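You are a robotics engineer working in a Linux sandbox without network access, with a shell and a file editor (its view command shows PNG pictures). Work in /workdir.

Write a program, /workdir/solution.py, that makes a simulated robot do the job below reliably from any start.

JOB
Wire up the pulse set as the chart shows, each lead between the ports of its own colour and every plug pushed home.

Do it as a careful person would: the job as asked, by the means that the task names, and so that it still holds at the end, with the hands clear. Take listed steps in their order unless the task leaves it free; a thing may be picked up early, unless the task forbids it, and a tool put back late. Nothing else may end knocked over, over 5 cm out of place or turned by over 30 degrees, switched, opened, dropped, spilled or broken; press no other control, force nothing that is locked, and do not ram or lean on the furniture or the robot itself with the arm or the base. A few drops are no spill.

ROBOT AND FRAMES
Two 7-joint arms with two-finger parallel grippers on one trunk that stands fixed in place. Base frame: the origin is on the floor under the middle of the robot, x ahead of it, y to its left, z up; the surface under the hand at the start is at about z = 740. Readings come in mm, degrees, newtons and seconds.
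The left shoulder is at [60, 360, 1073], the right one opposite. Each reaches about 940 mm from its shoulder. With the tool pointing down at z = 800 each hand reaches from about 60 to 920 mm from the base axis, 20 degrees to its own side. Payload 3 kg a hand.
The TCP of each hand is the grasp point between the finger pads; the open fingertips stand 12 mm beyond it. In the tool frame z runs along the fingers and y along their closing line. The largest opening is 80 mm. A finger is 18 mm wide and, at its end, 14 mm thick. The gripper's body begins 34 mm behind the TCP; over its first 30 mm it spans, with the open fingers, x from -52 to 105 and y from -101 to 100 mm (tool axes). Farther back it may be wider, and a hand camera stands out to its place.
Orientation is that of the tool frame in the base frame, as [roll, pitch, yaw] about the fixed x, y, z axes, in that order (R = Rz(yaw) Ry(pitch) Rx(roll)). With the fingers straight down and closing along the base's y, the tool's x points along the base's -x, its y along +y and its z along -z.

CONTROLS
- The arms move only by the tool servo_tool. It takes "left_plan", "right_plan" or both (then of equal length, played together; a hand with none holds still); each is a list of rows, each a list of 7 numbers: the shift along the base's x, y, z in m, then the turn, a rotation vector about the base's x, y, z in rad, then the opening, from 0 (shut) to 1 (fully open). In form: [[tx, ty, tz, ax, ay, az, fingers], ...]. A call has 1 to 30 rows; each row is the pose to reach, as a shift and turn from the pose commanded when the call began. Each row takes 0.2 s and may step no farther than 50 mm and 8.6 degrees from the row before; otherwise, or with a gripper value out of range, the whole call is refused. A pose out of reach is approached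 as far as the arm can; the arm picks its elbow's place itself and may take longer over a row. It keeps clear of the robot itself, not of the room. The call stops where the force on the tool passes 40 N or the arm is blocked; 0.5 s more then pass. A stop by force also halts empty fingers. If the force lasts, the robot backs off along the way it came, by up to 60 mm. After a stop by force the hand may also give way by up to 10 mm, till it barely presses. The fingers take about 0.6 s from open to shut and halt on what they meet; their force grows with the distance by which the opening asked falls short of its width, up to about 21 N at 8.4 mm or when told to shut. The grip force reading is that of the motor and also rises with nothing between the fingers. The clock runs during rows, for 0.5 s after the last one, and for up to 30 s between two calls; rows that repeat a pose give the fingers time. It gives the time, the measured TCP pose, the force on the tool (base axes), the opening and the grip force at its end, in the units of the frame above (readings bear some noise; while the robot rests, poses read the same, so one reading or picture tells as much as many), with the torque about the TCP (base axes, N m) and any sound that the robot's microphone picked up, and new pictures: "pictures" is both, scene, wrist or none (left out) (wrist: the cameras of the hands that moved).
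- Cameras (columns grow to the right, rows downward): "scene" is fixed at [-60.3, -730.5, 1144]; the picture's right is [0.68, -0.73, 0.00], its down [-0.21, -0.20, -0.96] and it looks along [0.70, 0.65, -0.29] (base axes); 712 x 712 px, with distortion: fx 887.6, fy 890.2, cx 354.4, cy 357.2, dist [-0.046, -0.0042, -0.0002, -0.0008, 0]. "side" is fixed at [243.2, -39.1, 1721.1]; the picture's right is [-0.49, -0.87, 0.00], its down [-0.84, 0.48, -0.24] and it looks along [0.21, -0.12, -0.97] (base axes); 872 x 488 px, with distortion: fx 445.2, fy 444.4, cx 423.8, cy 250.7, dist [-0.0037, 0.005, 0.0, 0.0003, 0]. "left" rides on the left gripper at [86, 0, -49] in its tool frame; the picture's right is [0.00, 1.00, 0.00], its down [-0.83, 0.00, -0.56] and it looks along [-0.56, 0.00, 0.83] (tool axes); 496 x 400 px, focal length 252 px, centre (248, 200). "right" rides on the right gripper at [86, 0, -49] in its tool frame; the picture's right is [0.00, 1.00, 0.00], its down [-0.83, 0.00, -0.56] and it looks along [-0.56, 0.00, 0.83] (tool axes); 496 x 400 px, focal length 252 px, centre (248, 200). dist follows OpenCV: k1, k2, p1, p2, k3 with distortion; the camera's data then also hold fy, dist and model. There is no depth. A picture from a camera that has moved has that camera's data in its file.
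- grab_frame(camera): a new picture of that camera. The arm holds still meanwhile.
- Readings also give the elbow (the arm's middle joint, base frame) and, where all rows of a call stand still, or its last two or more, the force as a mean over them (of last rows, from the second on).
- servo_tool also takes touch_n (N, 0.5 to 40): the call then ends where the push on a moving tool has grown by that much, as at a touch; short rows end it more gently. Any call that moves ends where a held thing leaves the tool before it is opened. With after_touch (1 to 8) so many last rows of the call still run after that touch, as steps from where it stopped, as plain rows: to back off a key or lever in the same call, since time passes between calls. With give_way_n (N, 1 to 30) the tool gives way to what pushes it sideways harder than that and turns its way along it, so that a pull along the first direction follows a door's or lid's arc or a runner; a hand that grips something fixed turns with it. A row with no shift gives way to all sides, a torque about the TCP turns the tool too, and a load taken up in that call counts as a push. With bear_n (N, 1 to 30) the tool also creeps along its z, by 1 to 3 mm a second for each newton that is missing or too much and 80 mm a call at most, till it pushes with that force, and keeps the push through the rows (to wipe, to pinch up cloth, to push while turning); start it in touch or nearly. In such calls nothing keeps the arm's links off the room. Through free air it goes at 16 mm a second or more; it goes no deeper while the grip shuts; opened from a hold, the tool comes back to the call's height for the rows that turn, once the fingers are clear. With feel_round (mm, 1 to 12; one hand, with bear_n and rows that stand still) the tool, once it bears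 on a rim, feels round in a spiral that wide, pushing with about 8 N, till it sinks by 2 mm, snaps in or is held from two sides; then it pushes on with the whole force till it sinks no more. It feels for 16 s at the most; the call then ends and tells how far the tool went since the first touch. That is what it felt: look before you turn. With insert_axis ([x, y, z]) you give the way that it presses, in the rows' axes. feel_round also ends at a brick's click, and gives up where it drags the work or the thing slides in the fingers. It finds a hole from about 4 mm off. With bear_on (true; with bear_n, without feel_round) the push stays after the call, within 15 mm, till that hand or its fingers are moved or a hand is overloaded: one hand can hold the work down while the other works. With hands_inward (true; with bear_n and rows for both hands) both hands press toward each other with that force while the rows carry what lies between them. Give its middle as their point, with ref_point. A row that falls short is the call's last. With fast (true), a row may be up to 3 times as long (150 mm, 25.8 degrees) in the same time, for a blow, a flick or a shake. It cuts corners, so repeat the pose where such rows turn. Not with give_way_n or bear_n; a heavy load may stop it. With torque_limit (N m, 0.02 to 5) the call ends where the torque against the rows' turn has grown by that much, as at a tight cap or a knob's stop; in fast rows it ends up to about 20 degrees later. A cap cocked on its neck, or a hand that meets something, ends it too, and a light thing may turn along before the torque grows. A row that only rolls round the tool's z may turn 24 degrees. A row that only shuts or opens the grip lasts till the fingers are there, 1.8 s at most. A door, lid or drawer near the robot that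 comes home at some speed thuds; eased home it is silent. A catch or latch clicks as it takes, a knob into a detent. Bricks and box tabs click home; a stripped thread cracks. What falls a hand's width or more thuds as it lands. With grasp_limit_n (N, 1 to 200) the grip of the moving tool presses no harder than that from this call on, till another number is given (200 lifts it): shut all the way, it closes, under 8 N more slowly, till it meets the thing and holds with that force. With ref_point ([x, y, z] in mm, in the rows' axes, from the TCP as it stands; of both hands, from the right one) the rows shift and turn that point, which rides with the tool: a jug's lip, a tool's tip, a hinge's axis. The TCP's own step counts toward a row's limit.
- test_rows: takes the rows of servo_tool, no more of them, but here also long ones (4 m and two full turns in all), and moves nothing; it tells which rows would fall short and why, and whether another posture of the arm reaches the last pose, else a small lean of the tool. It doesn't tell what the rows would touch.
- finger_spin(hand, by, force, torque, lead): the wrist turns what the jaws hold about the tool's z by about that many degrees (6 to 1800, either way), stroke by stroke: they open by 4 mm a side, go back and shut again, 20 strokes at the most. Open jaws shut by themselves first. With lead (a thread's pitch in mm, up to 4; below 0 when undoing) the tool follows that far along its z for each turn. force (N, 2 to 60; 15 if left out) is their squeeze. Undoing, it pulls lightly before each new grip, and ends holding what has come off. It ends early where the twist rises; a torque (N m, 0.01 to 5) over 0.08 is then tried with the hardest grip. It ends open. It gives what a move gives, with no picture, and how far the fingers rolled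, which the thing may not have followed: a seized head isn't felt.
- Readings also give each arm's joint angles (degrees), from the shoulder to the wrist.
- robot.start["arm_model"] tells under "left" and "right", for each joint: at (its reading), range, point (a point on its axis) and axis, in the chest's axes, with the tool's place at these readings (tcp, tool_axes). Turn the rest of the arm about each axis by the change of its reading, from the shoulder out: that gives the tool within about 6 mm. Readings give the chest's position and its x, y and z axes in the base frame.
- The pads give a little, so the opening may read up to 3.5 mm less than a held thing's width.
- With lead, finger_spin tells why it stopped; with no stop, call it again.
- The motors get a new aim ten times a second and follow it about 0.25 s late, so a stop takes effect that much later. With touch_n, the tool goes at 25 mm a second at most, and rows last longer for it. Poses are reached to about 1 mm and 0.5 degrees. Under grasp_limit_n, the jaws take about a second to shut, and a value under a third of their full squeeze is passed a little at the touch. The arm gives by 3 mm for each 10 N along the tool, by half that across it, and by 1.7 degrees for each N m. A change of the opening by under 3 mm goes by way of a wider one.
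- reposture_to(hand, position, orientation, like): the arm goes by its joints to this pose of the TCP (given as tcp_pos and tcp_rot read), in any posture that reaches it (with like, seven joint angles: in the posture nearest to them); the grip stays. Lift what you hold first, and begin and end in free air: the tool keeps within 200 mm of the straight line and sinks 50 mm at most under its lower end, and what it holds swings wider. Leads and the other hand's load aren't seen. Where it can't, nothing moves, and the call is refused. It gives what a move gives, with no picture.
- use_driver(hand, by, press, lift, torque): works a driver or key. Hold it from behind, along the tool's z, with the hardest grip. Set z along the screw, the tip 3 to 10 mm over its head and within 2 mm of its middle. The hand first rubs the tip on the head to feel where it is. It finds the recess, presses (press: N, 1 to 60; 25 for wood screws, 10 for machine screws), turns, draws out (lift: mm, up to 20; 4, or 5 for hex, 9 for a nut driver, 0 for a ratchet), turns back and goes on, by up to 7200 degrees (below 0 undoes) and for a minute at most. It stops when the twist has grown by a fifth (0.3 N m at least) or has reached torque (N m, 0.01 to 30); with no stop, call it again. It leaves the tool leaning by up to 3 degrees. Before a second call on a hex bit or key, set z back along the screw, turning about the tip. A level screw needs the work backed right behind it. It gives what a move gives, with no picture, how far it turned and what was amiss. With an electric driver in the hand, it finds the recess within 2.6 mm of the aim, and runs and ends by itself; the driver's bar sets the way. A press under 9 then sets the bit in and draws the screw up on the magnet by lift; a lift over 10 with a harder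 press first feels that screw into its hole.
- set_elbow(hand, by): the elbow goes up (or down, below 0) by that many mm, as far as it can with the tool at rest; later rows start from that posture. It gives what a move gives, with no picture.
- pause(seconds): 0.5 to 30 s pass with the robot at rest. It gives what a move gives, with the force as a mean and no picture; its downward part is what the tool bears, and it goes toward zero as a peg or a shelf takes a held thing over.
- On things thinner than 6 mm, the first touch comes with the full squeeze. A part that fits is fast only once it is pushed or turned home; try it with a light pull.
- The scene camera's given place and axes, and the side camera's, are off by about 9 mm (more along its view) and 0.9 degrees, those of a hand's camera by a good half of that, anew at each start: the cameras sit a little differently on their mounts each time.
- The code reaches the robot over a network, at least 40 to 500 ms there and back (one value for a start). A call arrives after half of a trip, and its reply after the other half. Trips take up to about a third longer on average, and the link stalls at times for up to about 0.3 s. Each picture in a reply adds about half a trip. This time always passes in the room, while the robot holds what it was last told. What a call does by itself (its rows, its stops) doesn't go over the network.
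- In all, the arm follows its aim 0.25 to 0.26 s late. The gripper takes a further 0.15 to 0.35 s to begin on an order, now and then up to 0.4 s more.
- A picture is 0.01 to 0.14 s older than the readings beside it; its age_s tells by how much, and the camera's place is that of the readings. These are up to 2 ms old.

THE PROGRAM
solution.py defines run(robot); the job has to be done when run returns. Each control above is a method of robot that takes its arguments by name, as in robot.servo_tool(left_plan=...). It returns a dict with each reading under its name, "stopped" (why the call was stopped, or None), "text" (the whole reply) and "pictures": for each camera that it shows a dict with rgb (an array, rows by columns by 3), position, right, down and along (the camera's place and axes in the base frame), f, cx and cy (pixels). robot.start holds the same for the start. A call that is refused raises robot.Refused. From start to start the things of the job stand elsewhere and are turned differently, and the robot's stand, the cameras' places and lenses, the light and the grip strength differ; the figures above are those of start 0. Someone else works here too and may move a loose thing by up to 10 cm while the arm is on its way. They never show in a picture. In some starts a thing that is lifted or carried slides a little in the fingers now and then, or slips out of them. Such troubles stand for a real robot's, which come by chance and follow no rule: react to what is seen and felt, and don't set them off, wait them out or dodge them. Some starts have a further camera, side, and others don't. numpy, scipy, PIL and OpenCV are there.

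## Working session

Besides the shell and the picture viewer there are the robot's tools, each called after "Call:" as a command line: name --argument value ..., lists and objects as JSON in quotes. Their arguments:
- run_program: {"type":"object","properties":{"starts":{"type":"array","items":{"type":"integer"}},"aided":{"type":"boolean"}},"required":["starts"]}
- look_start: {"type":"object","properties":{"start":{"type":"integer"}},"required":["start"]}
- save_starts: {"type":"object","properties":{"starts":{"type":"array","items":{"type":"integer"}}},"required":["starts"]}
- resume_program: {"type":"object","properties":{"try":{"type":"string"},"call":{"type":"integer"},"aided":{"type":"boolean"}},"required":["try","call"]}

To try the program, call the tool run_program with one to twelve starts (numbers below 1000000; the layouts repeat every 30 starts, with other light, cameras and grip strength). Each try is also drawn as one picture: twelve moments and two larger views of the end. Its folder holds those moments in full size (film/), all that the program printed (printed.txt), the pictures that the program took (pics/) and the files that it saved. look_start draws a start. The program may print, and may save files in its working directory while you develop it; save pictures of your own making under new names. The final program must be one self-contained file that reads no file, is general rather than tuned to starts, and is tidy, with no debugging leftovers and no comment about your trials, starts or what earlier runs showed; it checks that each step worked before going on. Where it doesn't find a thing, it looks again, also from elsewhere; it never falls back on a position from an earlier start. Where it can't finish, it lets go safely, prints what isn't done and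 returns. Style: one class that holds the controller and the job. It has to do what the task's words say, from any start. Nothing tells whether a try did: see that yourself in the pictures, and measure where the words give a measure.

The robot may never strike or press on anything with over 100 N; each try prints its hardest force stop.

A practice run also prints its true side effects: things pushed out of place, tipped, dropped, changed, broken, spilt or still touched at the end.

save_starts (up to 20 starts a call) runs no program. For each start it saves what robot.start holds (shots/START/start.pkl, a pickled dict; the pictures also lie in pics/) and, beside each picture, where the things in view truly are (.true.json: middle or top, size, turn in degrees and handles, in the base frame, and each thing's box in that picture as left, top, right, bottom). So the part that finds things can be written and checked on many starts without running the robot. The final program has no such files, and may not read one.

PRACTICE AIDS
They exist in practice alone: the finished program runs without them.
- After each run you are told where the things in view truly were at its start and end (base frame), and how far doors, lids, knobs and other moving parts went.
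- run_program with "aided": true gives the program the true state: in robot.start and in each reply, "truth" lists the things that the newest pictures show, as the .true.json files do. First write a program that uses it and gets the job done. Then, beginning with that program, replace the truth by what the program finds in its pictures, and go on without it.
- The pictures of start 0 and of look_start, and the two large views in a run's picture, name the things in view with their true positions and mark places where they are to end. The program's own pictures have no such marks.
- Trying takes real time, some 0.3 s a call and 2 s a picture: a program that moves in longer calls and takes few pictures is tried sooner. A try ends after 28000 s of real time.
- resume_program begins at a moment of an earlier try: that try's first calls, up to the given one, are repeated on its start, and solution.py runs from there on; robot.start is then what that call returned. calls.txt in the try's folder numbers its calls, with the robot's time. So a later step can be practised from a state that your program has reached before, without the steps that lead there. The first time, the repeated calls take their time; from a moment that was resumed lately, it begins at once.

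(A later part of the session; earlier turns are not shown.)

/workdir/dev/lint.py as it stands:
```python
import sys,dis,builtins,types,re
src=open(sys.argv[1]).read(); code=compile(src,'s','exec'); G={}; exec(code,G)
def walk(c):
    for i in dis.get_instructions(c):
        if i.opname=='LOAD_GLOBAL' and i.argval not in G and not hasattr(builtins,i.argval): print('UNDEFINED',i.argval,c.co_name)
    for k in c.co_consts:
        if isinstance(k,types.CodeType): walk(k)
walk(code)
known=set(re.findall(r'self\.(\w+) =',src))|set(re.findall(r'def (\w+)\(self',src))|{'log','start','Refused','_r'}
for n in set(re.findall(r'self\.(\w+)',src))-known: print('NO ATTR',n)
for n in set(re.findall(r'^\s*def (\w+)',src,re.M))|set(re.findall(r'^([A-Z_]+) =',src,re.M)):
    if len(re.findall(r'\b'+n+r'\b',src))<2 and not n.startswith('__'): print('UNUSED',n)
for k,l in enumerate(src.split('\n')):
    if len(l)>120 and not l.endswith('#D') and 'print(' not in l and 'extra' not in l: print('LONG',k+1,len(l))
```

View /workdir/runs/035_start3012/film.png

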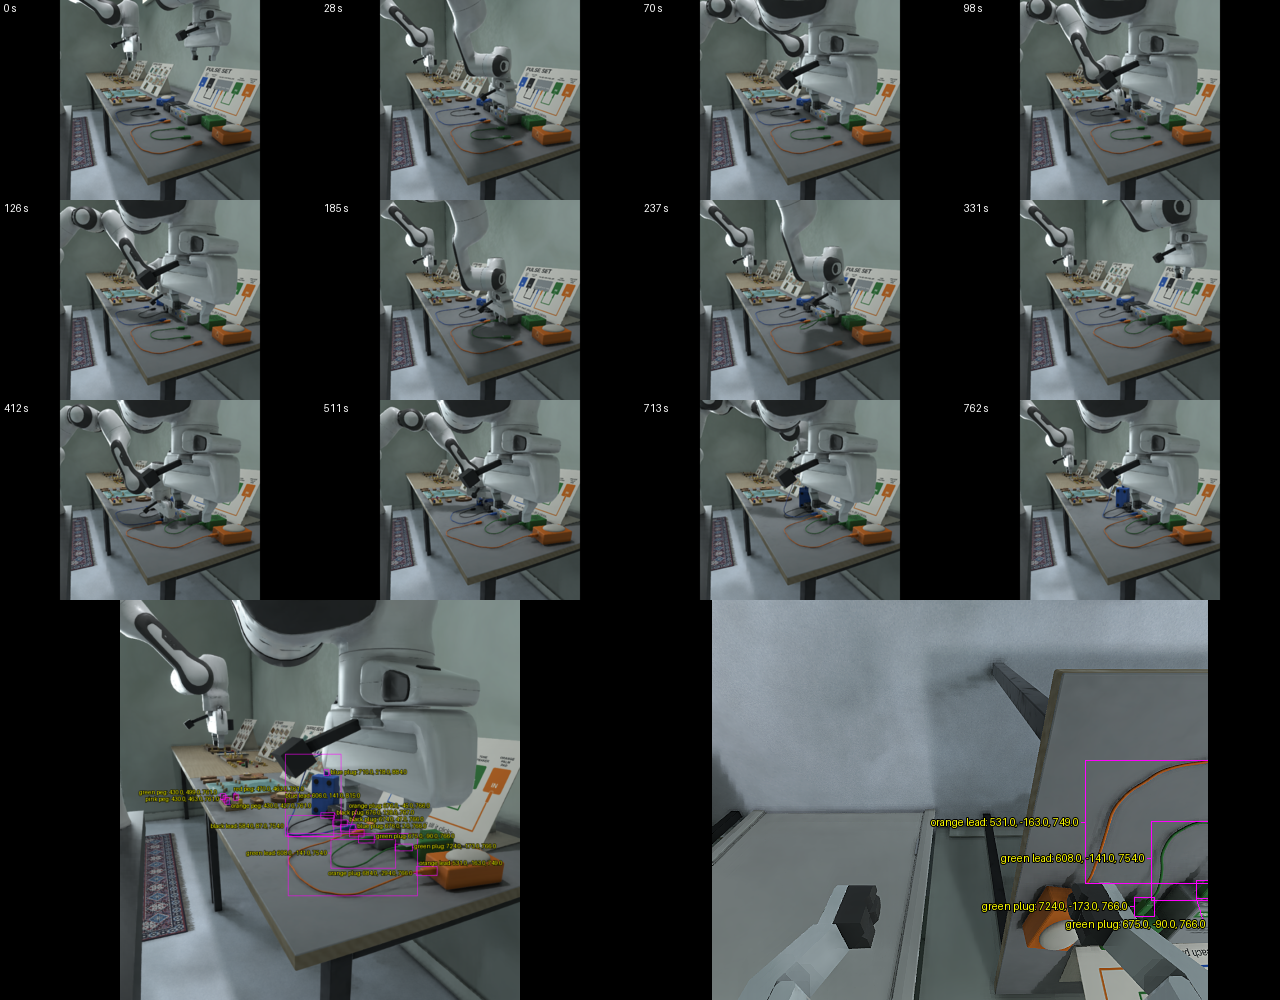

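```bash
cd /workdir/dev; wc -l a.py b.py; cat b.py
```

```text
  414 a.py
  495 b.py
  909 total


class PulseSet:
    """Moves the arms and does the job. A step that doesn't work out raises RuntimeError and is tried anew."""

    def __init__(self, robot):
        self.robot = robot
        self.now = robot.start
        self.hand = "left"
        self.opening = 80.0
        self.mount = {}
        self.ports = {}
        self.loose = {colour: [] for colour in COLOURS}
        self.seated = set()
        self.setbacks = dict.fromkeys(PORTS, 0)
        self.phantoms = []
        self.held = None
        self.choosy = True

    # Moving

    def pose(self):
        return np.array(self.now[self.hand + "_tcp_pos"]), turn(*self.now[self.hand + "_tcp_rot"][::-1])

    def force(self):
        return np.array(self.now.get(self.hand + "_mean force", self.now[self.hand + "_wrist_force"]))

    def width(self):
        return self.now[self.hand + "_opening"]

    def stretch(self, hand, point):
        shoulder = self.now["chest position"] + np.array([60, 360 * HANDS[hand], 0]) @ self.now["chest axes"]
        return apart(point, shoulder)

    def move(self, pos=None, rot=None, opening=None, step=30.0, rest=1, pictures="none", **options):
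        """Goes straight to a pose, turning the way round that the wrist allows; True if nothing stopped it."""
        self.opening = self.opening if opening is None else opening
        from_pos, from_rot = self.pose()
        shift = np.zeros(3) if pos is None else pos - from_pos
        rot = from_rot if rot is None else rot
        from_yaw, yaw = (wrap(yaw_of(r), -60 * HANDS[self.hand]) for r in (from_rot, rot))
        swing = np.clip(yaw - from_yaw, -150, 150)
        tilt = Rotation.from_matrix(turn(from_yaw - yaw) @ rot @ from_rot.T).as_rotvec(degrees=True)
        count = int(np.ceil(max(np.linalg.norm(shift) / step, np.hypot(swing, np.linalg.norm(tilt)) / 7, 1)))
        count = min(count, 30 - rest)
        rows = []
        for share in np.minimum(np.arange(1, count + rest + 1) / count, 1):
            spin = Rotation.from_matrix(turn(swing * share)) * Rotation.from_rotvec(tilt * share, degrees=True)
            rows.append(np.r_[shift * share / 1000, spin.as_rotvec(), self.opening / 80].tolist())
        self.now = self.robot.servo_tool(**{self.hand + "_plan": rows}, pictures=pictures, **options)
        if abs(yaw - from_yaw) > 150 and not self.now["stopped"]:
            return self.move(pos, rot, step=step, rest=rest, pictures=pictures, **options)
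        return not self.now["stopped"] and "out of reach" not in self.now["text"]

    def look(self, pos=None, rot=None, **options):
        self.move(pos, rot, rest=2, pictures="wrist", **options)
        return make_view(self.now, self.hand, self.mount.get(self.hand, np.zeros(6)))

    def rise(self, z=CARRY_Z):
        pos = self.pose()[0]
        if pos[2] < z - 5:
            self.move(at_height(pos, z), step=15)

    def ease(self, pos, **options):
        """Goes slowly to a place; False if something held the hand back."""
        return self.move(pos, step=5, touch_n=2, **options) or not self.now["stopped"]

    def park(self):
        self.rise(SURVEY_Z)
        self.move(np.array([420, 480 * HANDS[self.hand], TABLE + 220]), upright(0), opening=80)

    def use(self, hand):
        """Makes this the working hand, with the other one out of its way."""
        if hand != self.hand:
            self.park()
            self.hand = hand

    # Finding things

    def lookouts(self):
        """Places to look from, the likeliest first; none is so far ahead that the hand would meet the chart."""
        for x, y in product((450, 530, 610, 690, 370), (100, 290)):
            if not self.ports:
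                yield np.array([x, y * HANDS[self.hand], SURVEY_Z])
        for beyond, y, z in chain(product((-35, -130, 20), (100, 290), [SURVEY_Z]),
                                  product((-25, -80), (-20, 110, 240, 370), [CARRY_Z + 20]),
                                  product((-70, 0, -200), (-20, 195, 400), [SURVEY_Z])):
            if self.ports:
                row = np.median([port.pos[0] for port in self.ports.values()])
                yield np.array([row + beyond, y * HANDS[self.hand], z])

    def calibrate(self):
        """Finds how this hand's camera sits, by looking at some ports from several sides."""
        for lookout in self.lookouts():
            ports = find_ports(self.look(lookout, upright(0, 8), opening=80))
            self.ports.update(ports)
            if len(ports) < 2:
                continue
            port = min(ports.values(), key=lambda ring: self.stretch(self.hand, ring.pos) - 200 * ring.on_grey)
            seen = []
            for swing, back, z in ((0, 80, CARRY_Z + 40), (-35, 25, CARRY_Z), (0, 25, CARRY_Z), (35, 25, CARRY_Z)):
                yaw = port.yaw + swing
                seen += find_ports(self.look(at_height(port.pos - back * heading(yaw), z), upright(yaw))).items()
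            seen = [(name, ring) for name, ring in seen
                    if sum(name == other and apart(ring.pos, twin.pos) < 25 for other, twin in seen) > 1]
            if len(seen) >= 7 and len({id(ring.view) for _, ring in seen}) == 4:
                mount, worst = fit_mount(seen)
                print("MOUNT", self.hand, mount.round(2), round(worst, 2), len(seen))  #D
                if worst < 0.4:
                    self.mount[self.hand] = mount
                    return

    def open_ports(self, colour):
        return [name for name in PORTS if name[0] == colour and name not in self.seated]

    def may_be_loose(self, view, plug):
        """False for what is on a box, is a seated plug or its shadow, or has twice turned out to be no plug."""
        for name, port in self.ports.items():
            depth, aside, _ = (plug.pos - port.pos) @ turn(port.yaw)
            if depth > 5 and abs(aside) < 35:
                return False
            for depth, aside, _ in ([plug.pos, at_port_height(view, plug).pos] - port.pos) @ turn(port.yaw):
                if name in self.seated and abs(aside) < 12 and depth > (-27 if plug.score > 0.5 else -55):
                    return False
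        return sum(other.colour == plug.colour and apart(other.pos, plug.pos) < 12 for other in self.phantoms) < 2

    def take_stock(self, view):
        """Updates the known ports and loose plugs from one view."""
        for name, ring in find_ports(view).items():
            old = self.ports.get(name)
            if ring.share > 0.92:
                self.seated.discard(name)
            if name not in self.seated and (not old or ring.distance < 270 or apart(ring.pos, old.pos) > 5):
                self.ports[name] = ring
        for colour in COLOURS:
            if not self.open_ports(colour):
                self.loose[colour] = []
                continue
            found = [plug for plug in find_plugs(view, colour, self.loose[colour]) if self.may_be_loose(view, plug)]
            for old in self.loose[colour]:
                if all(apart(old.pos, plug.pos) > 12 for plug in found):
                    if not in_plain_sight(view, old.pos + np.outer((-55, 15), old.rot[:, 0]), 15).all():
                        found.append(old)
            self.loose[colour] = sorted(found, key=lambda plug: -plug.score)
        print("STOCK", {c[:3]: [(*p.pos[:2].round().astype(int).tolist(), round(p.yaw), round(float(p.score), 2)) for p in ps] for c, ps in self.loose.items() if ps}, len(self.ports))  #D

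    def knows(self, colour):
        names = self.open_ports(colour)
        return set(names) <= set(self.ports) and sum(plug.score > 0.45 for plug in self.loose[colour]) >= len(names)

    def search(self, colours):
        """Looks from one place after another till the ports and plugs of these colours are known."""
        slant = (0, 20, -20)[sum(self.setbacks.values()) % 3]
        for lookout in self.lookouts():
            if all(map(self.knows, colours)):
                return
            self.take_stock(self.look(lookout, upright(slant, 8), opening=80))

    def look_over(self, spot):
        self.take_stock(self.look(at_height(spot + 10 * X, SURVEY_Z), upright(0, 8), opening=80))

    # Choosing the next plug

    def pairs(self):
        """Loose plugs with the ports that they go to, left to left so that no lead is twisted."""
        for colour in COLOURS:
            plugs = self.loose[colour][:len(self.open_ports(colour))]
            names = [name for name in self.open_ports(colour) if name in self.ports]
            if len(plugs) == len(names):
                yield from zip(sorted(plugs, key=lambda plug: plug.pos[1]),
                               sorted(names, key=lambda name: self.ports[name].pos[1]))
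            elif plugs and names:
                yield min(product(plugs, names), key=lambda pair: apart(pair[0].pos, self.ports[pair[1]].pos))

    def hand_for(self, *places):
        return min(self.mount, key=lambda hand: max(
            680 - 10 * (hand == self.hand), *(self.stretch(hand, place) for place in places)))

    def cost(self, pair):
        """High where the lead would come to lie across plugs that are still to be picked up."""
        plug, name = pair
        port = self.ports[name]
        t = np.linspace(0, 1, 30)[:, None]
        bend, end = port.pos - 110 * heading(port.yaw), plug.pos - 70 * heading(plug.yaw)
        path = (1 - t) ** 2 * port.pos + 2 * t * (1 - t) * bend + t ** 2 * end
        covered = sum((np.exp(-(apart(path, other.pos) / 32) ** 2) * (3 - 2 * t[:, 0])).max()
                      for other, _ in self.pairs() if other is not plug)
        return (covered + 1.5 * self.setbacks[name] + 0.001 * apart(plug.pos, port.pos)
                + 0.4 * (self.hand_for(plug.pos, port.pos) != self.hand) + 0.1 * (name[1] == "controller")
                - 0.3 * (name[0] in ("black", "green")))

    # Picking up and putting down

    def sight_plug(self, plug):
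        """Comes over the plug, following it if it has been moved; returns it as seen from one side, and that view."""
        for side in (1, -1, 1):
            rot = self.grip_for(plug.yaw)
            view = self.look(at_height(plug.pos + rot @ [5, 45 * side, 0], CARRY_Z), upright(yaw_of(rot)), opening=AJAR)
            found = [other for other in find_plugs(view, plug.colour, [plug]) if self.may_be_loose(view, other)
                     and all(apart(other.pos, mate.pos) > 12 for mate in self.loose[plug.colour])]
            if found:
                expected, plug = plug, max(found, key=lambda other: other.score - apart(other.pos, plug.pos) / 200)
                if apart(plug.pos, expected.pos) < 20 and abs(wrap(plug.yaw - expected.yaw)) < 30:
                    return plug, view
        return self.doubt(plug)

    def doubt(self, plug):
        self.phantoms.append(plug)
        raise RuntimeError("no loose plug lies where one was seen")

    def grip_for(self, yaw, *places):
        """The tool's orientation on a plug: reversed if the wrist can't turn so far, leaning to reach far places."""
        far = any(self.stretch(self.hand, place) > 765 for place in places)
        return upright(yaw + 180 * (wrap(yaw) * HANDS[self.hand] > 85), -12 if far else -6)

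    def room(self, point, yaw):
        """How far the open fingers at this place stay from the boxes and the seated plugs."""
        fingers = point + np.array(list(product((-9, 9), range(-28, 29, 7), [0]))) @ turn(yaw).T
        gaps = []
        for name, port in self.ports.items():
            depth, aside, _ = ((fingers - port.pos) @ turn(port.yaw)).T
            gaps.append(np.maximum(-depth, np.abs(aside) - FACE[name[1]]))
            if name in self.seated:
                gaps.append(np.maximum(-depth - 55, np.abs(aside) - BODY[1]))
        return np.min(gaps)

    def pinch(self, target, rot):
        """Feels its way down and shuts the fingers; False if something is in the way."""
        if self.move(target + 6 * UP, rot, step=3, touch_n=4):
            self.move(target, rot, step=1.5, touch_n=4)
        if np.linalg.norm(self.pose()[0] - target) > 3:
            return False
        self.move(opening=0)
        return True

    def pick(self, plug, port):
        """Grips the plug near its nose and lifts it; True if it is held level and from behind."""
        plug, far = self.sight_plug(plug)
        rot = self.grip_for(plug.yaw, plug.pos, port.pos)
        if self.room(plug.pos + plug.rot @ GRIP, plug.yaw) < 2:
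            views = [far, self.look(at_height(plug.pos, CARRY_Z), rot)]
            plug, seated = (match_plug(views, guess, 5, 7.5) for guess in (plug, at_port_height(far, plug)))
            if plug.score < max(seated.score, 0.25):
                self.doubt(plug)
            self.tow(plug, port)
            raise RuntimeError("the plug was hemmed in")
        self.move(at_height(plug.pos, CARRY_Z), rot)
        near = self.look(plug.pos + plug.rot @ GRIP + 32 * UP, step=5, touch_n=4)
        plug = refine_plug([far, near], match_plug([far, near], plug, 5, 7.5))
        lying = refine_plug([far, near], plug, ("x", "y", "z", "pitch", "yaw"))
        print("PLUG", plug.pos.round(1), round(plug.yaw, 1), "%.2f %.2f %.2f" % (plug.score, lying.score, likeness(near, lying)), "dz %.1f pitch %.1f" % (lying.pos[2] - REST_Z, np.degrees(lying.rot[2, 0])))  #D
        if likeness(near, lying) < 0.3 or lying.pos[2] > REST_Z + 13:
            self.doubt(plug)
        level = lying.pos[2] + BODY[0] * abs(lying.rot[2, 0]) < REST_Z + 2.5 or lying.score < plug.score + 0.07
        plug = plug if level else lying
        rot = turn(wrap(2 * (plug.yaw - yaw_of(rot))) / 2) @ rot
        free = not (self.choosy and is_crossed(near, plug))
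        is_crossed(near, plug) and print("RESULT", "CROSSED")  #D
        view = free and self.pinch(plug.pos + plug.rot @ GRIP, rot) and self.look()
        if not view or self.width() > 14.5:
            self.let_go()
            self.tow(plug, port)
            raise RuntimeError("something lay on the plug or beside it")
        pos = (plug.pos - view.pos) @ view.rot * (1, 0, 1)
        self.held = make_plug(plug.colour, pos, rot.T @ plug.rot)
        self.check_grip()
        gripped = refine_plug([view], self.plug_in_hand(), ("x", "y"))
        self.held.pos = pos + np.clip((gripped.pos - view.pos) @ view.rot - pos, -2, 2)
        print("HELD", pos.round(2), self.held.pos.round(2), round(gripped.score, 2))  #D
        self.rise()
        self.check_grip()
        return level and self.held.rot[0, 0] < 0

    def tow(self, plug, port):
        """Draws a plug back from the boxes by its tail or its cable, wherever the fingers have room."""
        view = self.look(at_height(plug.pos - 30 * heading(plug.yaw), CARRY_Z + 20), self.grip_for(plug.yaw))
        cable = trace_cable(view, plug, 70)
        holds = [(plug.pos - back * plug.rot[:, 0], plug.yaw) for back in (26, 12)]
        holds += zip(cable.points[3::4], cable.yaws[3::4])
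        for point, yaw in sorted(holds, key=lambda hold: -min(self.room(*hold), 3))[:4]:
            rot = self.grip_for(yaw)
            self.move(at_height(point, CARRY_Z), rot, opening=20)
            caught = self.pinch(at_height(point, TABLE + 14), rot) and self.move(rest=3) and self.width() > 0.7
            print("TOW", point.round(), round(yaw), round(self.room(point, yaw), 1), caught, self.width())  #D
            if caught:
                self.ease(self.pose()[0] + 3 * UP - 50 * heading(port.yaw))
            self.let_go()
            if caught:
                return

    def check_grip(self):
        if self.width() < 9:
            raise RuntimeError("the plug is not in the fingers")

    def plug_in_hand(self):
        pos, rot = self.pose()
        return make_plug(self.held.colour, pos + rot @ self.held.pos, rot @ self.held.rot)

    def tool_for(self, pos, yaw):
        """The tool's pose that brings the held plug level to this place and yaw."""
        rot = turn(yaw) @ self.held.rot.T
        return pos - rot @ self.held.pos, rot

    def put_down(self, port):
        """Lays the held plug on bare table in front of its port, pointing at it."""
        others = [plug.pos for plugs in self.loose.values() for plug in plugs]
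        spots = [at_height(port.pos + turn(port.yaw) @ (-back, aside, 0), REST_Z)
                 for back, aside in ((80, 0), (105, 22), (105, -22), (130, 0), (60, 0), (150, 35), (150, -35))]
        spots.sort(key=lambda spot: sum(apart(spot, other) < 50 for other in others))
        for spot in spots[:4]:
            pos, rot = self.tool_for(spot, port.yaw)
            self.rise()
            self.move(at_height(pos, CARRY_Z), rot, step=20)
            if self.move(pos + 7 * UP, step=5, touch_n=3) and self.move(pos + UP, step=1, touch_n=2):
                break
        self.let_go()

    def release(self):
        self.move(opening=AJAR)
        self.held = None
        self.rise()

    def let_go(self):
        """Opens the fingers a little and draws them straight up, feeling for a lead that hangs on them."""
        self.release()
        if not self.ease(at_height(self.pose()[0], CLEAR_Z)):
            self.shed_lead()

    def shed_lead(self):
        """Passes over the place that a hooked lead pulls from, and rises beyond it so that the lead slips off."""
        pos, rot = self.pose()
        way = np.copysign(1, self.force() @ rot[:, 1]) * rot[:, 1]
        print("RESULT", "SHED", str(self.force()))  #D
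        for aside in (70, 140, -70, -140):
            self.ease(at_height(pos + aside * way, max(pos[2] - 60, CARRY_Z)), opening=80)
            if self.ease(at_height(self.pose()[0], CLEAR_Z)):
                return
        raise RuntimeError("a lead hangs on the hand")

    # Plugging in

    def sight_port(self, name):
        """Carries the plug to just beside the port, from where the camera sees past it, and finds the port anew."""
        port = self.ports[name]
        side = np.copysign(1, (self.pose()[0] - port.pos) @ heading(port.yaw + 90))
        for back, aside, up in ((35, 40, 0), (35, -40, 0), (70, 55, 55), (70, -55, 55), (130, 60, 70), (10, -60, 40)):
            pos = at_height(port.pos + turn(port.yaw) @ (-back, side * aside, 0), CARRY_Z + up)
            found = find_ports(self.look(pos, upright(port.yaw), step=20))
            self.check_grip()
            if name in found:
                self.ports[name] = found[name]
                return found[name]
        del self.ports[name]
        raise RuntimeError("the port is not where it was seen")

    def before(self, port, gap):
        """The tool's pose with the pin's tip so far in front of the port."""
        return self.tool_for(port.pos - (gap + PIN[self.held.colour] + BODY[0]) * heading(port.yaw), port.yaw)

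    def tip_from(self, port):
        """Where the pin's tip is: into the port, to its left and above it."""
        plug = self.plug_in_hand()
        return (plug.pos + (PIN[plug.colour] + BODY[0]) * plug.rot[:, 0] - port.pos) @ turn(port.yaw)

    def line_up(self, name):
        """Brings the pin to just in front of the hole, measuring the port on the way."""
        port = self.sight_port(name)
        pos, rot = self.before(port, 32)
        self.move(at_height(pos, CARRY_Z), rot, step=20)
        view = self.look(pos, rot, step=5, touch_n=4)
        self.check_grip()
        if self.choosy and has_slid(view, self.plug_in_hand()):
            raise RuntimeError("the plug has slid in the fingers")
        shift = ring_shift(view, port, np.arange(-12, 12.1, 0.75), np.arange(-8, 8.1, 0.5))
        ring = fit_ring(view, port.pos + shift, port.yaw, port.on_grey, free_yaw=False)
        print("RING", shift.round(1), ring and (((ring.pos - port.pos) @ turn(port.yaw)).round(2), round(ring.yaw, 1), round(ring.share, 2)))  #D
        if self.now["stopped"] or not ring or ring.share < 0.55:
            raise RuntimeError("the port is not clear in front of the plug")
        port = self.ports[name] = ring
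        for gap in (18, 11, 7, 4.5, 3, 2.5, 2.5):
            self.move(*self.before(port, gap), step=2)
            print("GAP", self.tip_from(port).round(2))  #D
            if gap < 4 and np.linalg.norm(self.tip_from(port)[1:]) < 0.5:
                break
        return port

    def sunk(self):
        """How far the held plug's middle is below the ports."""
        return PORT_Z - self.plug_in_hand().pos[2]

    def push_home(self, port):
        """Pushes on past the click. Bearing down gives the loose box a footing; dipping the nose avoids a jam."""
        pos, level = self.before(port, -3.5)
        self.move(pos - 0.3 * UP, level, step=1)
        print("ENTER", self.tip_from(port).round(2))  #D
        dipped = 0.0
        for load in LOADS:
            self.check_grip()
            pos, rot = self.pose()
            dip = np.clip(1.5 + 2 * self.sunk(), 0, min(4, 6 - dipped))
            dipped += dip
            rot = Rotation.from_rotvec(dip * heading(port.yaw + 90), degrees=True).as_matrix() @ rot
            self.move(pos + 3.5 * heading(port.yaw), rot, step=0.5, rest=3, bear_n=load)
            print("PUSH", load, self.tip_from(port).round(2), "sunk %.1f dipped %.1f" % (self.sunk(), dipped), "SNAP" * ("snap" in self.now["text"]))  #D
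            if "snap" in self.now["text"]:
                self.move(self.pose()[0] + 3 * heading(port.yaw), step=0.5, rest=3, bear_n=load + 1)
                return
            if self.sunk() > 3 or self.tip_from(port)[0] > PIN[self.held.colour] + 8:
                break
        raise RuntimeError("the plug did not click")

    def plug_in(self, name):
        self.push_home(self.line_up(name))
        self.seated.add(name)
        self.move(self.pose()[0] + GIVE * self.force(), step=1)
        self.let_go()

    def connect(self, plug, name):
        port = self.ports[name]
        self.use(self.hand_for(plug.pos, port.pos))
        self.choosy = self.setbacks[name] < 3
        self.loose[plug.colour] = [other for other in self.loose[plug.colour] if other is not plug]
        print("CONNECT", name, self.hand, plug.pos.round(), round(plug.yaw), port.pos.round(), round(port.yaw))  #D
        try:
            if not self.pick(plug, port):
                raise RuntimeError("the plug has to be gripped anew")
            self.plug_in(name)
            print("RESULT", name, "ok")  #D
        except (RuntimeError, self.robot.Refused) as trouble:
            print(f"{name[0]} lead, {name[1]} end: {trouble}")
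            print("RESULT", name, trouble)  #D
            self.setbacks[name] += 1
            self.back_out(self.ports.get(name, port))
        if self.open_ports(plug.colour):
            self.look_over(np.mean([other.pos for other in self.loose[plug.colour][:1] + [plug]], axis=0))

    def back_out(self, port):
        """Frees the hand after a setback, laying down what it holds."""
        if not self.held or self.width() < 2:
            return self.let_go()
        depth, aside, _ = self.tip_from(port)
        if depth > -2 and abs(aside) < 10 and self.sunk() > -10:
            self.move(self.pose()[0] - (depth + 10) * heading(port.yaw), step=1.5, bear_n=6)
        self.put_down(port)

    def next_pair(self):
        """The plug and port to do next, searching again if none is known."""
        def choices():
            return [pair for pair in self.pairs() if self.setbacks[pair[1]] < 6]

        for hand in sorted(self.mount, key=lambda hand: hand != self.hand):
            if not any(self.knows(name[0]) for _, name in choices()):
                self.use(hand)
                self.search(COLOURS)
        return min(choices(), key=lambda pair: self.cost(pair) + 10 * (not self.knows(pair[1][0])), default=None)

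    def inspect(self):
        """Looks along the boxes; a port that shows empty no longer counts as seated."""
        places = sorted((port.pos for port in self.ports.values()), key=lambda pos: -pos[1] * HANDS[self.hand])
        for group in (places[:3], places[3:5], places[5:]):
            spot = np.mean(group, axis=0) - 70 * X
            self.use(self.hand_for(spot))
            self.look_over(spot)

    def wire_up(self):
        self.use("right")
        self.park()
        for hand, colours in (("right", ("orange", "green")), ("left", ("black", "blue"))):
            self.use(hand)
            self.calibrate()
            self.search(colours)
        if not self.mount:
            raise RuntimeError("the ports were not found")
        for _ in range(5 * len(PORTS)):
            pair = len(self.seated) < len(PORTS) and self.next_pair()
            if not pair:
                return
            self.connect(*pair)
            if len(self.seated) == len(PORTS):
                self.inspect()

    def run(self):
        try:
            self.wire_up()
            self.park()
        except (RuntimeError, self.robot.Refused) as trouble:
            print(f"Giving up: {trouble}")
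            self.release()
        for colour, end in sorted(set(PORTS) - self.seated):
            print(f"Not done: the {colour} lead is not plugged in at its {end} end")
        print("END", len(self.seated), sum(self.setbacks.values()))  #D


def run(robot):
    PulseSet(robot).run()
```

```bash
cd /workdir/dev; cat a.py; cat see.py; cat mk.sh; cat logwrap.py; ls /workdir
```

```text
"""Wires up the pulse set: four leads, eight plugs, each pushed in till it clicks.

All is found with the hand cameras. Lengths are in mm and angles in degrees, in the base frame.
A port is named (colour, "controller") or (colour, "box"); the yaw of a port or a plug is the way that the pin points.
"""
from itertools import chain, product
from types import SimpleNamespace

import cv2
import numpy as np
from scipy import ndimage
from scipy.optimize import least_squares, minimize
from scipy.spatial.transform import Rotation

HANDS = {"left": 1, "right": -1}
COLOURS = ("black", "blue", "orange", "green")
PORTS = list(product(COLOURS, ("box", "controller")))
CHANNEL = {"orange": 0, "green": 1, "blue": 2}
X, Y, UP = np.eye(3)

TABLE = 740.0
PORT_Z = TABLE + 26.0
REST_Z = TABLE + 6.5
CARRY_Z = TABLE + 80.0
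SURVEY_Z = TABLE + 150.0
CLEAR_Z = TABLE + 260.0

RING = 9.05
DISC = 8.4
FACE = {"box": 41.0, "controller": 24.0}
BODY = np.array([15.0, 6.5, 6.5])
ROUNDING = 2.4
CORNERS = np.array(list(product((-1, 1), repeat=3))) * (BODY - ROUNDING)
TAIL = ((-21.0, 3.7), (-23.5, 3.3), (-26.0, 2.9), (-31.0, 2.0))
PIN = {"black": 10.0, "blue": 14.0, "orange": 14.0, "green": 14.0}
GRIP = np.array([3.0, 0.0, 10.5])
AJAR = 24.0
LOADS = (4.0, 6.0, 7.5, 8.5, 9.5, 10.5, 11.5, 12.5)

FINGERS_DOWN = np.diag([-1.0, 1.0, -1.0])
CAMERA_PLACE = np.array([86.0, 0.0, -49.0])
CAMERA_AXES = Rotation.from_matrix([[0, -0.8268, -0.5625], [1, 0, 0], [0, -0.5625, 0.8268]]).as_matrix()
FINGER_ROW = 272
GIVE = np.array([0.2, 0.2, 0.3])


# Geometry

def turn(yaw, pitch=0.0, roll=0.0):
    return Rotation.from_euler("xyz", [roll, pitch, yaw], degrees=True).as_matrix()


def upright(yaw, pitch=0.0):
    return turn(yaw, pitch) @ FINGERS_DOWN


def heading(yaw):
    return np.array([np.cos(np.radians(yaw)), np.sin(np.radians(yaw)), 0.0])


def yaw_of(rot):
    return np.degrees(np.arctan2(-rot[0, 1], rot[1, 1]))


def wrap(angle, middle=0.0):
    return (angle - middle + 180.0) % 360.0 - 180.0 + middle


def unit(vector):
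    return vector / np.linalg.norm(vector, axis=-1, keepdims=True)


def at_height(point, z):
    return np.array([point[0], point[1], z])


def apart(one, other):
    """The distance as seen from above."""
    return np.linalg.norm((one - other)[..., :2], axis=-1)


# Pictures

def make_view(reply, hand, mount):
    """A hand camera's picture, white-balanced on the grey table, with the pose that it was taken from."""
    picture = reply["pictures"][hand]
    rgb = picture["rgb"].astype(np.float32) + 2.0
    tint = (rgb / rgb.mean(axis=2, keepdims=True))[::4, ::4].reshape(-1, 3)
    spread = np.ptp(tint, axis=1)
    rgb /= np.median(tint[spread <= max(0.4, np.percentile(spread, 20))], axis=0)
    view = SimpleNamespace(
        rgb=rgb, log=np.log(rgb), inks={}, f=picture["f"], centre=np.array([picture["cx"], picture["cy"]]) - 0.5,
        pos=np.array(reply[hand + "_tcp_pos"]), rot=turn(*reply[hand + "_tcp_rot"][::-1]))
    return place_camera(view, mount)


def place_camera(view, mount):
    view.eye = view.pos + view.rot @ (CAMERA_PLACE + mount[:3])
    view.axes = view.rot @ CAMERA_AXES @ Rotation.from_rotvec(mount[3:6], degrees=True).as_matrix()
    return view


def project(view, points):
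    local = (points - view.eye) @ view.axes
    return local[..., :2] / np.maximum(local[..., 2:], 1.0) * view.f + view.centre


def rays(view, pixels):
    flat = (pixels - view.centre) / view.f
    return np.concatenate([flat, np.ones_like(flat[..., :1])], axis=-1) @ view.axes.T


def on_plane(view, pixels, point, normal):
    ray = rays(view, pixels)
    return view.eye + ray * ((point - view.eye) @ normal / (ray @ normal))[..., None]


def in_picture(view, pixels, margin=2):
    return np.all(np.abs(pixels - view.centre) < view.centre - margin, axis=-1)


def in_plain_sight(view, points, margin=2):
    pixels = project(view, points)
    near = np.linalg.norm(points - view.eye, axis=-1) < 340
    return in_picture(view, pixels, margin) & (pixels[..., 1] < FINGER_ROW - margin) & near


def sample(image, pixels):
    grid = pixels.reshape(-1, *pixels.shape[-2:]).astype(np.float32)
    values = cv2.remap(image, grid, None, cv2.INTER_LINEAR, borderMode=cv2.BORDER_REPLICATE)
    return values.reshape(pixels.shape[:-1] + image.shape[2:])


def tones(view, points):
    """The log colours at some points, damped where it is dark and a camera's tinge would count too much."""
    return np.log(sample(view.rgb, project(view, points)) + 10.0)


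def purity(log, colour):
    k = CHANNEL[colour]
    return log[..., k] - np.maximum(log[..., k - 1], log[..., k - 2])


def hue_of(log):
    """The lead colour of some pixels; any grey counts as black."""
    strength, colour = max((np.percentile(purity(log, c), 30), c) for c in CHANNEL)
    if strength > 0.18:
        return colour
    return "black" if np.ptp(np.median(log - log.mean(axis=1, keepdims=True), axis=0)) < 0.4 else None


# Ports: a coloured disc in a white ring, on an upright face

def spokes(yaw, count):
    angle = np.linspace(0, 2 * np.pi, count, endpoint=False)[:, None]
    return np.cos(angle) * heading(yaw + 90) + np.sin(angle) * UP


def ring_candidates(view):
    """Places at port height where something light surrounds something darker."""
    white = cv2.GaussianBlur(view.log.min(axis=2), (0, 0), 0.6)
    grid = np.dstack(np.meshgrid(*map(np.arange, white.shape[::-1]))).astype(np.float32)
    slope = -unit(rays(view, grid))[..., 2]
    centres = on_plane(view, grid, PORT_Z * UP, UP)
    usable = (slope > 0.15) & (slope < 0.9) & (np.linalg.norm(centres - view.eye, axis=2) < 330)
    step = [(project(view, centres + axis) - grid).astype(np.float32) for axis in np.eye(3)]
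    yaws = np.arange(-60, 61, 15)
    scores = []
    for yaw in yaws:
        ridge = []
        for spoke in spokes(yaw, 12).astype(np.float32):
            along = sum(s * k for s, k in zip(step, spoke))
            ridge.append(np.tanh(1.5 * (sample(white, grid + along * 9.2) - sample(white, grid + along * 6.5))))
        scores.append(np.mean(ridge, axis=0) - np.std(ridge, axis=0))
    best = np.where(usable, np.max(scores, axis=0), -1)
    which = np.argmax(scores, axis=0)
    peaks = np.argwhere((best > 0.08) & (best == ndimage.maximum_filter(best, 11)))
    peaks = sorted(map(tuple, peaks), key=lambda p: -best[p])[:20]
    return [(centres[p], float(yaws[which[p]])) for p in peaks]


def ring_radii(view, pixels, centre, yaw):
    return np.linalg.norm(on_plane(view, pixels, centre, heading(yaw)) - centre, axis=1)


def fit_ring(view, centre, yaw, on_grey=None, free_yaw=True):
    """Fits the white ring, or on the light controller the disc's edge; share is the part of it that was seen."""
    white = view.rgb.min(axis=2)
    first = yaw
    for reach in (2.4, 1.6, 1.3):
        directions = spokes(yaw, 48)
        inner, line, outer = (sample(white, project(view, centre + directions * r)) for r in (6.0, RING, 12.0))
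        if on_grey is None:
            on_grey = np.median(outer / inner) > max(1.3, np.median(line / outer))
        radius = DISC if on_grey else RING
        radii = radius + np.arange(-reach, reach + 0.01, 0.05)
        grid = project(view, centre + directions[:, None] * radii[:, None])
        shades = sample(white, grid)
        peak = ndimage.gaussian_filter1d(shades, 6, axis=1, order=int(on_grey), mode="nearest").argmax(axis=1)
        pixels = grid[np.arange(len(peak)), peak]
        good = (peak > 2) & (peak < len(radii) - 3) & (shades.max(axis=1) > 1.2 * inner) & in_picture(view, pixels)
        if good.sum() < 9:
            return None
        pixels = pixels[good]

        def misfit(q):
            seen = ring_radii(view, pixels, at_height(q, PORT_Z), first + free_yaw * q[2])
            return np.r_[seen - radius - q[3], 0.015 * q[2], 1.5 * q[3]]

        fit = least_squares(misfit, [centre[0], centre[1], yaw - first, 0.0], loss="cauchy", f_scale=0.3)
        centre, yaw = at_height(fit.x, PORT_Z), first + free_yaw * fit.x[2]
    distance = np.linalg.norm(centre - view.eye)
    close = np.abs(fit.fun[:-2]) < 0.0028 * distance
    return SimpleNamespace(pos=centre, yaw=yaw, pixels=pixels[close], share=close.sum() / 48, on_grey=on_grey,
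                           distance=distance, swell=fit.x[3], radius=radius, view=view)


def name_ring(view, ring):
    """Which port this is, if it has the light collar of an empty hole and sits on a face that suits it."""
    directions = spokes(ring.yaw, 24)
    circles = [tones(view, ring.pos + directions * radius) for radius in (2.9, 6.0, RING)]
    circles.append(tones(view, ring.pos + directions[directions[:, 2] < 0.6] * 12.5))
    colour, around = hue_of(circles[1]), hue_of(circles[3])
    collar, disc, line, face = (log.min(axis=1) for log in circles)
    if colour is None or np.percentile(collar - disc, 25) + min(np.median(line) - np.median(face), 0.2) < 0.1:
        return None
    contrast = np.median(face) - np.median(disc)
    if ring.on_grey:
        return (colour, "controller") if around == "black" and contrast > 0.33 else None
    return (colour, "box") if around == colour and abs(contrast) < 0.7 else None


def find_ports(view):
    """The empty ports in a view, by name."""
    found = {}
    for centre, yaw in ring_candidates(view):
        ring = fit_ring(view, centre, yaw)
        if ring and ring.share > 0.72 + ring.distance / 1800 and abs(ring.swell) < 1.1:
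            name = name_ring(view, ring)
            if name:
                found.setdefault(name, ring)
    return found


def ring_shift(view, port, along, across):
    """Which of these shifts of a port best explains its ring."""
    white = cv2.GaussianBlur(view.log.min(axis=2), (0, 0), 0.7)
    directions = spokes(port.yaw, 36)
    shifts = np.array(list(product(along, across, [0.0]))) @ turn(port.yaw).T
    inner, line = (sample(white, project(view, port.pos + shifts[:, None] + directions * r)) for r in (7.4, RING))
    return shifts[np.tanh(2 * (line - inner)).mean(axis=1).argmax()]


def fit_mount(sightings):
    """How the camera sits on its mount, from rings seen in several poses, and how far the worst of them is off."""
    names = sorted({name for name, _ in sightings})
    first = [next([*r.pos[:2], r.yaw] for n, r in sightings if n == name) for name in names]

    def misfits(q):
        out = []
        for name, ring in sightings:
            x, y, yaw = q[6:].reshape(-1, 3)[names.index(name)]
            off = ring_radii(place_camera(ring.view, q), ring.pixels, np.array([x, y, PORT_Z]), yaw) - ring.radius
            out.append((off - 0.7 * off.mean()) * 150 / ring.distance)
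        return out

    fit = least_squares(lambda q: np.concatenate([*misfits(q), q[:3] / 8, q[3:6] / 0.8]),
                        np.r_[np.zeros(6), np.ravel(first)], loss="soft_l1", f_scale=0.3)
    return fit.x[:6], max(np.sqrt(np.mean(m ** 2)) for m in misfits(fit.x))


# Plugs: a rounded block with a tapered tail and a cable; its x runs toward the pin

def make_plug(colour, pos, rot, score=0.0):
    return SimpleNamespace(colour=colour, pos=pos, rot=rot, yaw=yaw_of(rot), score=score)


def at_port_height(view, plug):
    """The plug that would look the same from there if it sat in a port."""
    return make_plug(plug.colour, on_plane(view, project(view, plug.pos), PORT_Z * UP, UP), plug.rot)


def ink_of(view, colour):
    """How much each pixel has of a lead's colour, and the structure tensor of the fine detail in that."""
    if colour not in view.inks:
        log = cv2.GaussianBlur(view.log, (0, 0), 0.7)
        ink = -3 * log.max(axis=2) if colour == "black" else 5 * purity(log, colour)
        down, right = np.gradient(ink - cv2.GaussianBlur(ink, (0, 0), 1.5))
        grain = cv2.GaussianBlur(np.dstack([right * right, right * down, down * down]), (0, 0), 1.0)
        view.inks[colour] = ink, grain
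    return view.inks[colour]


def outline(view, plug):
    """Points on the plug's outline, their outward normals and the part that each belongs to."""
    eye = (view.eye - plug.pos) @ plug.rot
    sight = unit(-eye)
    across = unit(np.cross(sight, X))
    ahead = np.cross(across, sight)
    spread = (CORNERS - eye) / ((CORNERS - eye) @ sight)[:, None]
    marks = []
    for side in (-1, 1):
        for part, angle in (("nose", 2), ("nose", 10), ("nose", 40), ("shoulder", 125), ("shoulder", 145)):
            normal = ahead * np.cos(np.radians(angle)) + side * across * np.sin(np.radians(angle))
            marks.append((part, CORNERS[np.argmax(spread @ normal)] + ROUNDING * normal, normal))
        normals = side * unit(np.cross(CORNERS - eye, X))
        k = np.argmin(normals @ sight)
        for x in np.linspace(-11, 11, 6):
            marks.append((f"side{side}", [x, *CORNERS[k, 1:]] + ROUNDING * normals[k], normals[k]))
        marks += [(f"tail{side}", x * X + radius * side * across, side * across) for x, radius in TAIL]
    parts, points, normals = map(np.array, zip(*marks))
    return plug.pos + points @ plug.rot.T, normals @ plug.rot.T, parts


def likeness(view, plug, slides=0.0, enough=2.0):
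    """Up to 1: how well all parts of the outline, slid by so many pixels, lie on sharp steps of ink."""
    ink, grain = ink_of(view, plug.colour)
    points, normals, parts = outline(view, plug)
    sheen = 0.3 if plug.colour == "black" else 0.0
    inner, rim, outer = (project(view, points + normals * (gap - sheen)) for gap in (-1.1, 0, 1.1))
    step = sample(ink, inner + slides) - sample(ink, outer + slides)
    a, b = unit(outer - inner).T
    tensor = sample(grain, rim + slides)
    across, along = (np.sqrt(np.abs((tensor * np.c_[p * p, 2 * p * q, q * q]).sum(axis=-1)))
                     for p, q in ((a, b), (-b, a)))
    marks = sum(sign / np.hypot(enough, sign) for sign in (step, 20 * (across - along))) / 2
    marks *= in_picture(view, rim + slides)
    each = np.sort([marks[..., parts == part].mean(axis=-1) for part in set(parts)], axis=0)
    return (each.mean(axis=0) + each[:3].mean(axis=0)) / 2


def match_plug(views, plug, reach=10.0, swing=180.0):
    """The best coarse match within so far of the plug's place and yaw."""
    span = np.arange(-reach, reach + 0.01, 1.25)
    shifts = np.array(list(product(span, span, [0.0])))
    slides = [(project(view, plug.pos + shifts) - project(view, plug.pos))[:, None] for view in views]
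    matches = []
    for yaw in plug.yaw + np.arange(-swing, swing + 0.01, 7.5):
        turned = make_plug(plug.colour, plug.pos, turn(yaw))
        scores = np.mean([likeness(view, turned, slide) for view, slide in zip(views, slides)], axis=0)
        matches.append(make_plug(plug.colour, plug.pos + shifts[scores.argmax()], turned.rot, scores.max()))
    return max(matches, key=lambda match: match.score)


def refine_plug(views, plug, free=("x", "y", "yaw")):
    """The best fine match, changing only these of x, y, z, pitch and yaw, in the plug's own axes."""
    def moved(values):
        x, y, z, pitch, yaw = (dict(zip(free, values)).get(axis, 0.0) for axis in ("x", "y", "z", "pitch", "yaw"))
        return make_plug(plug.colour, plug.pos + plug.rot @ [x, y, z], plug.rot @ turn(3 * yaw, 3 * pitch))

    fit = minimize(lambda values: -sum(likeness(view, moved(values), enough=8.0) for view in views),
                   np.zeros(len(free)), method="Nelder-Mead",
                   options={"initial_simplex": np.eye(len(free) + 1, len(free)), "xatol": 0.05, "fatol": 0.01})
    best = moved(fit.x)
    best.score = np.mean([likeness(view, best) for view in views])
    return best


def is_crossed(view, plug):
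    """Whether another lead runs over the part of the plug that is to be gripped."""
    top = np.array(list(product(range(-8, 14), range(-4, 5), [BODY[2]])))
    log = tones(view, plug.pos + top @ plug.rot.T)
    foreign = np.any([purity(log, colour) > 0.25 for colour in CHANNEL if colour != plug.colour], axis=0)
    if plug.colour in CHANNEL:
        foreign |= (purity(log, plug.colour) < 0.12) & (log.max(axis=1) < np.median(log.max(axis=1)))
    return foreign.mean() > 0.07


def has_slid(view, plug):
    """Whether the held plug is clearly seen elsewhere than it should be."""
    seen = refine_plug([view], match_plug([view], plug, 5, 0), ("x", "y"))
    return apart(seen.pos, plug.pos) > 2.5 and seen.score > likeness(view, plug) + 0.1


def trace_cable(view, plug, length):
    """The arc from the plug's tail that best follows a thin line of its colour, and how clearly it does, up to 1."""
    run = np.arange(3.0, length, 3.0)
    yaws = plug.yaw + np.array([kink + bend * run for kink, bend in product(range(-20, 21, 5), np.arange(-8, 9) / 5)])
    ahead = np.dstack([np.cos(np.radians(yaws)), np.sin(np.radians(yaws)), np.zeros_like(yaws)])
    paths = plug.pos - 27 * plug.rot[:, 0] - 3 * np.cumsum(ahead, axis=1)
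    left, middle, right = (sample(ink_of(view, plug.colour)[0], project(view, paths + gap * np.cross(UP, ahead)))
                           for gap in (-3.5, 0, 3.5))
    scores = np.tanh(np.maximum(middle - np.maximum(left, right), 0)).mean(axis=1)
    return SimpleNamespace(points=paths[scores.argmax()], yaws=yaws[scores.argmax()], score=scores.max())


def blobs(view, colour):
    """Places on the table with a lump of this colour, thicker than a cable and narrower than a box."""
    span = np.arange(-330, 330, 1.5)
    table = on_plane(view, view.centre, REST_Z * UP, UP) + span[:, None, None] * X + span[:, None] * Y
    flat = sample(ink_of(view, colour)[0], project(view, table))
    thick, wide = (cv2.morphologyEx(flat, cv2.MORPH_OPEN, cv2.getStructuringElement(cv2.MORPH_ELLIPSE, (n, n)))
                   for n in (7, 23))
    lumps = cv2.GaussianBlur(thick - wide, (0, 0), 4) * in_plain_sight(view, table)
    peaks = np.argwhere((lumps > 0.15) & (lumps == ndimage.maximum_filter(lumps, 9)))
    return [table[p] for p in sorted(map(tuple, peaks), key=lambda p: -lumps[p])[:20]]


def find_plugs(view, colour, expected):
    """What looks like a plug of this colour on the table, the likeliest first."""
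    def has_colour(spot):
        return hue_of(tones(view, spot + 2 * np.sign(CORNERS))) == colour

    found = []
    spots = [plug.pos for plug in expected if in_plain_sight(view, plug.pos)] + blobs(view, colour)
    for spot in filter(has_colour, spots):
        plug = match_plug([view], make_plug(colour, spot, turn(0)))
        if plug.score > 0.28 and has_colour(plug.pos):
            plug = refine_plug([view], plug)
            plug.score *= 0.3 + 0.7 * trace_cable(view, plug, 30).score
            if plug.score > 0.3:
                found.append(plug)
    found.sort(key=lambda plug: -plug.score)
    return [plug for k, plug in enumerate(found) if all(apart(plug.pos, other.pos) > 12 for other in found[:k])]
from an import *
ims=[];lab=[]
for arg in sys.argv[1:]:
    run,ks=arg.split(':'); L=load(run); M=mounts(run)
    for k in map(int,ks.split(',')):
        h=[h for h in HANDS if h in L[k][1]['pictures']][0]
        ims.append(draw(make_view(L[k][1],h,M[h]))[100:400,50:450]); lab.append('%s %d'%(run,k))
mont(ims,3,'m.png',1,1,lab)
cd /workdir; cat dev/a.py dev/b.py dev/logwrap.py > solution.py; python3 -m py_compile solution.py
python3 dev/lint.py solution.py


import pickle as _pickle
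import traceback as _tb


class _Logged:
    def __init__(self, robot):
        self._r, self.start, self.Refused, self.log = robot, robot.start, robot.Refused, [("start", robot.start)]

    def __getattr__(self, name):
        def call(**kw):
            r = getattr(self._r, name)(**kw)
            tag = ">".join(f.name for f in _tb.extract_stack()[:-1] if f.name in vars(PulseSet))
            r["_kw"] = kw
            self.log.append((tag, r))
            for h in HANDS:
                if (h + "_plan" in kw or kw.get("hand") == h) and h + "_tcp_pos" in r:
                    opts = {k: v for k, v in kw.items() if not k.endswith("_plan") and v != "none"}
                    print("   #%d" % (len(self.log) - 1), ">".join(tag.split(">")[-3:]), r["time_s"], h[0], r[h + "_tcp_pos"], r[h + "_tcp_rot"], "F",
                          r.get(h + "_mean force", r[h + "_wrist_force"]), "o", r[h + "_opening"], opts or "")
            extra = [l[:200] for l in r["text"].split("\n") if not l.startswith(("time_s", "left_", "right_", "chest", "truth", "left joints", "right joints", "stops so far"))]
            if extra:
                print("        !", extra)
            return r
        return call


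_plain_run = run
_notes = []
_print = print
np.set_printoptions(suppress=True, legacy="1.25")


def print(*a):
    if a[0] == "END" or a[0] == "RESULT" and a[-1] != "ok":
        _notes.append(" ".join(map(str, a[a[0] == "RESULT":])))
    _print(*a)



def run(robot):
    logged = _Logged(robot)
    try:
        _plain_run(logged)
        if robot.start.get("truth"):
            logged.grab_frame(camera="scene")
    finally:
        for _, r in logged.log:
            for p in (r.get("pictures") or {}).values():
                if "rgb" in p:
                    p["png"] = cv2.imencode(".png", p.pop("rgb"))[1]
        _pickle.dump(logged.log, open("log.pkl", "wb"))
        print(" " * 3000 + "\n" + "; ".join(_notes)[-600:])
__pycache__
dev
pics
runs
shots
solution.py
start0
```

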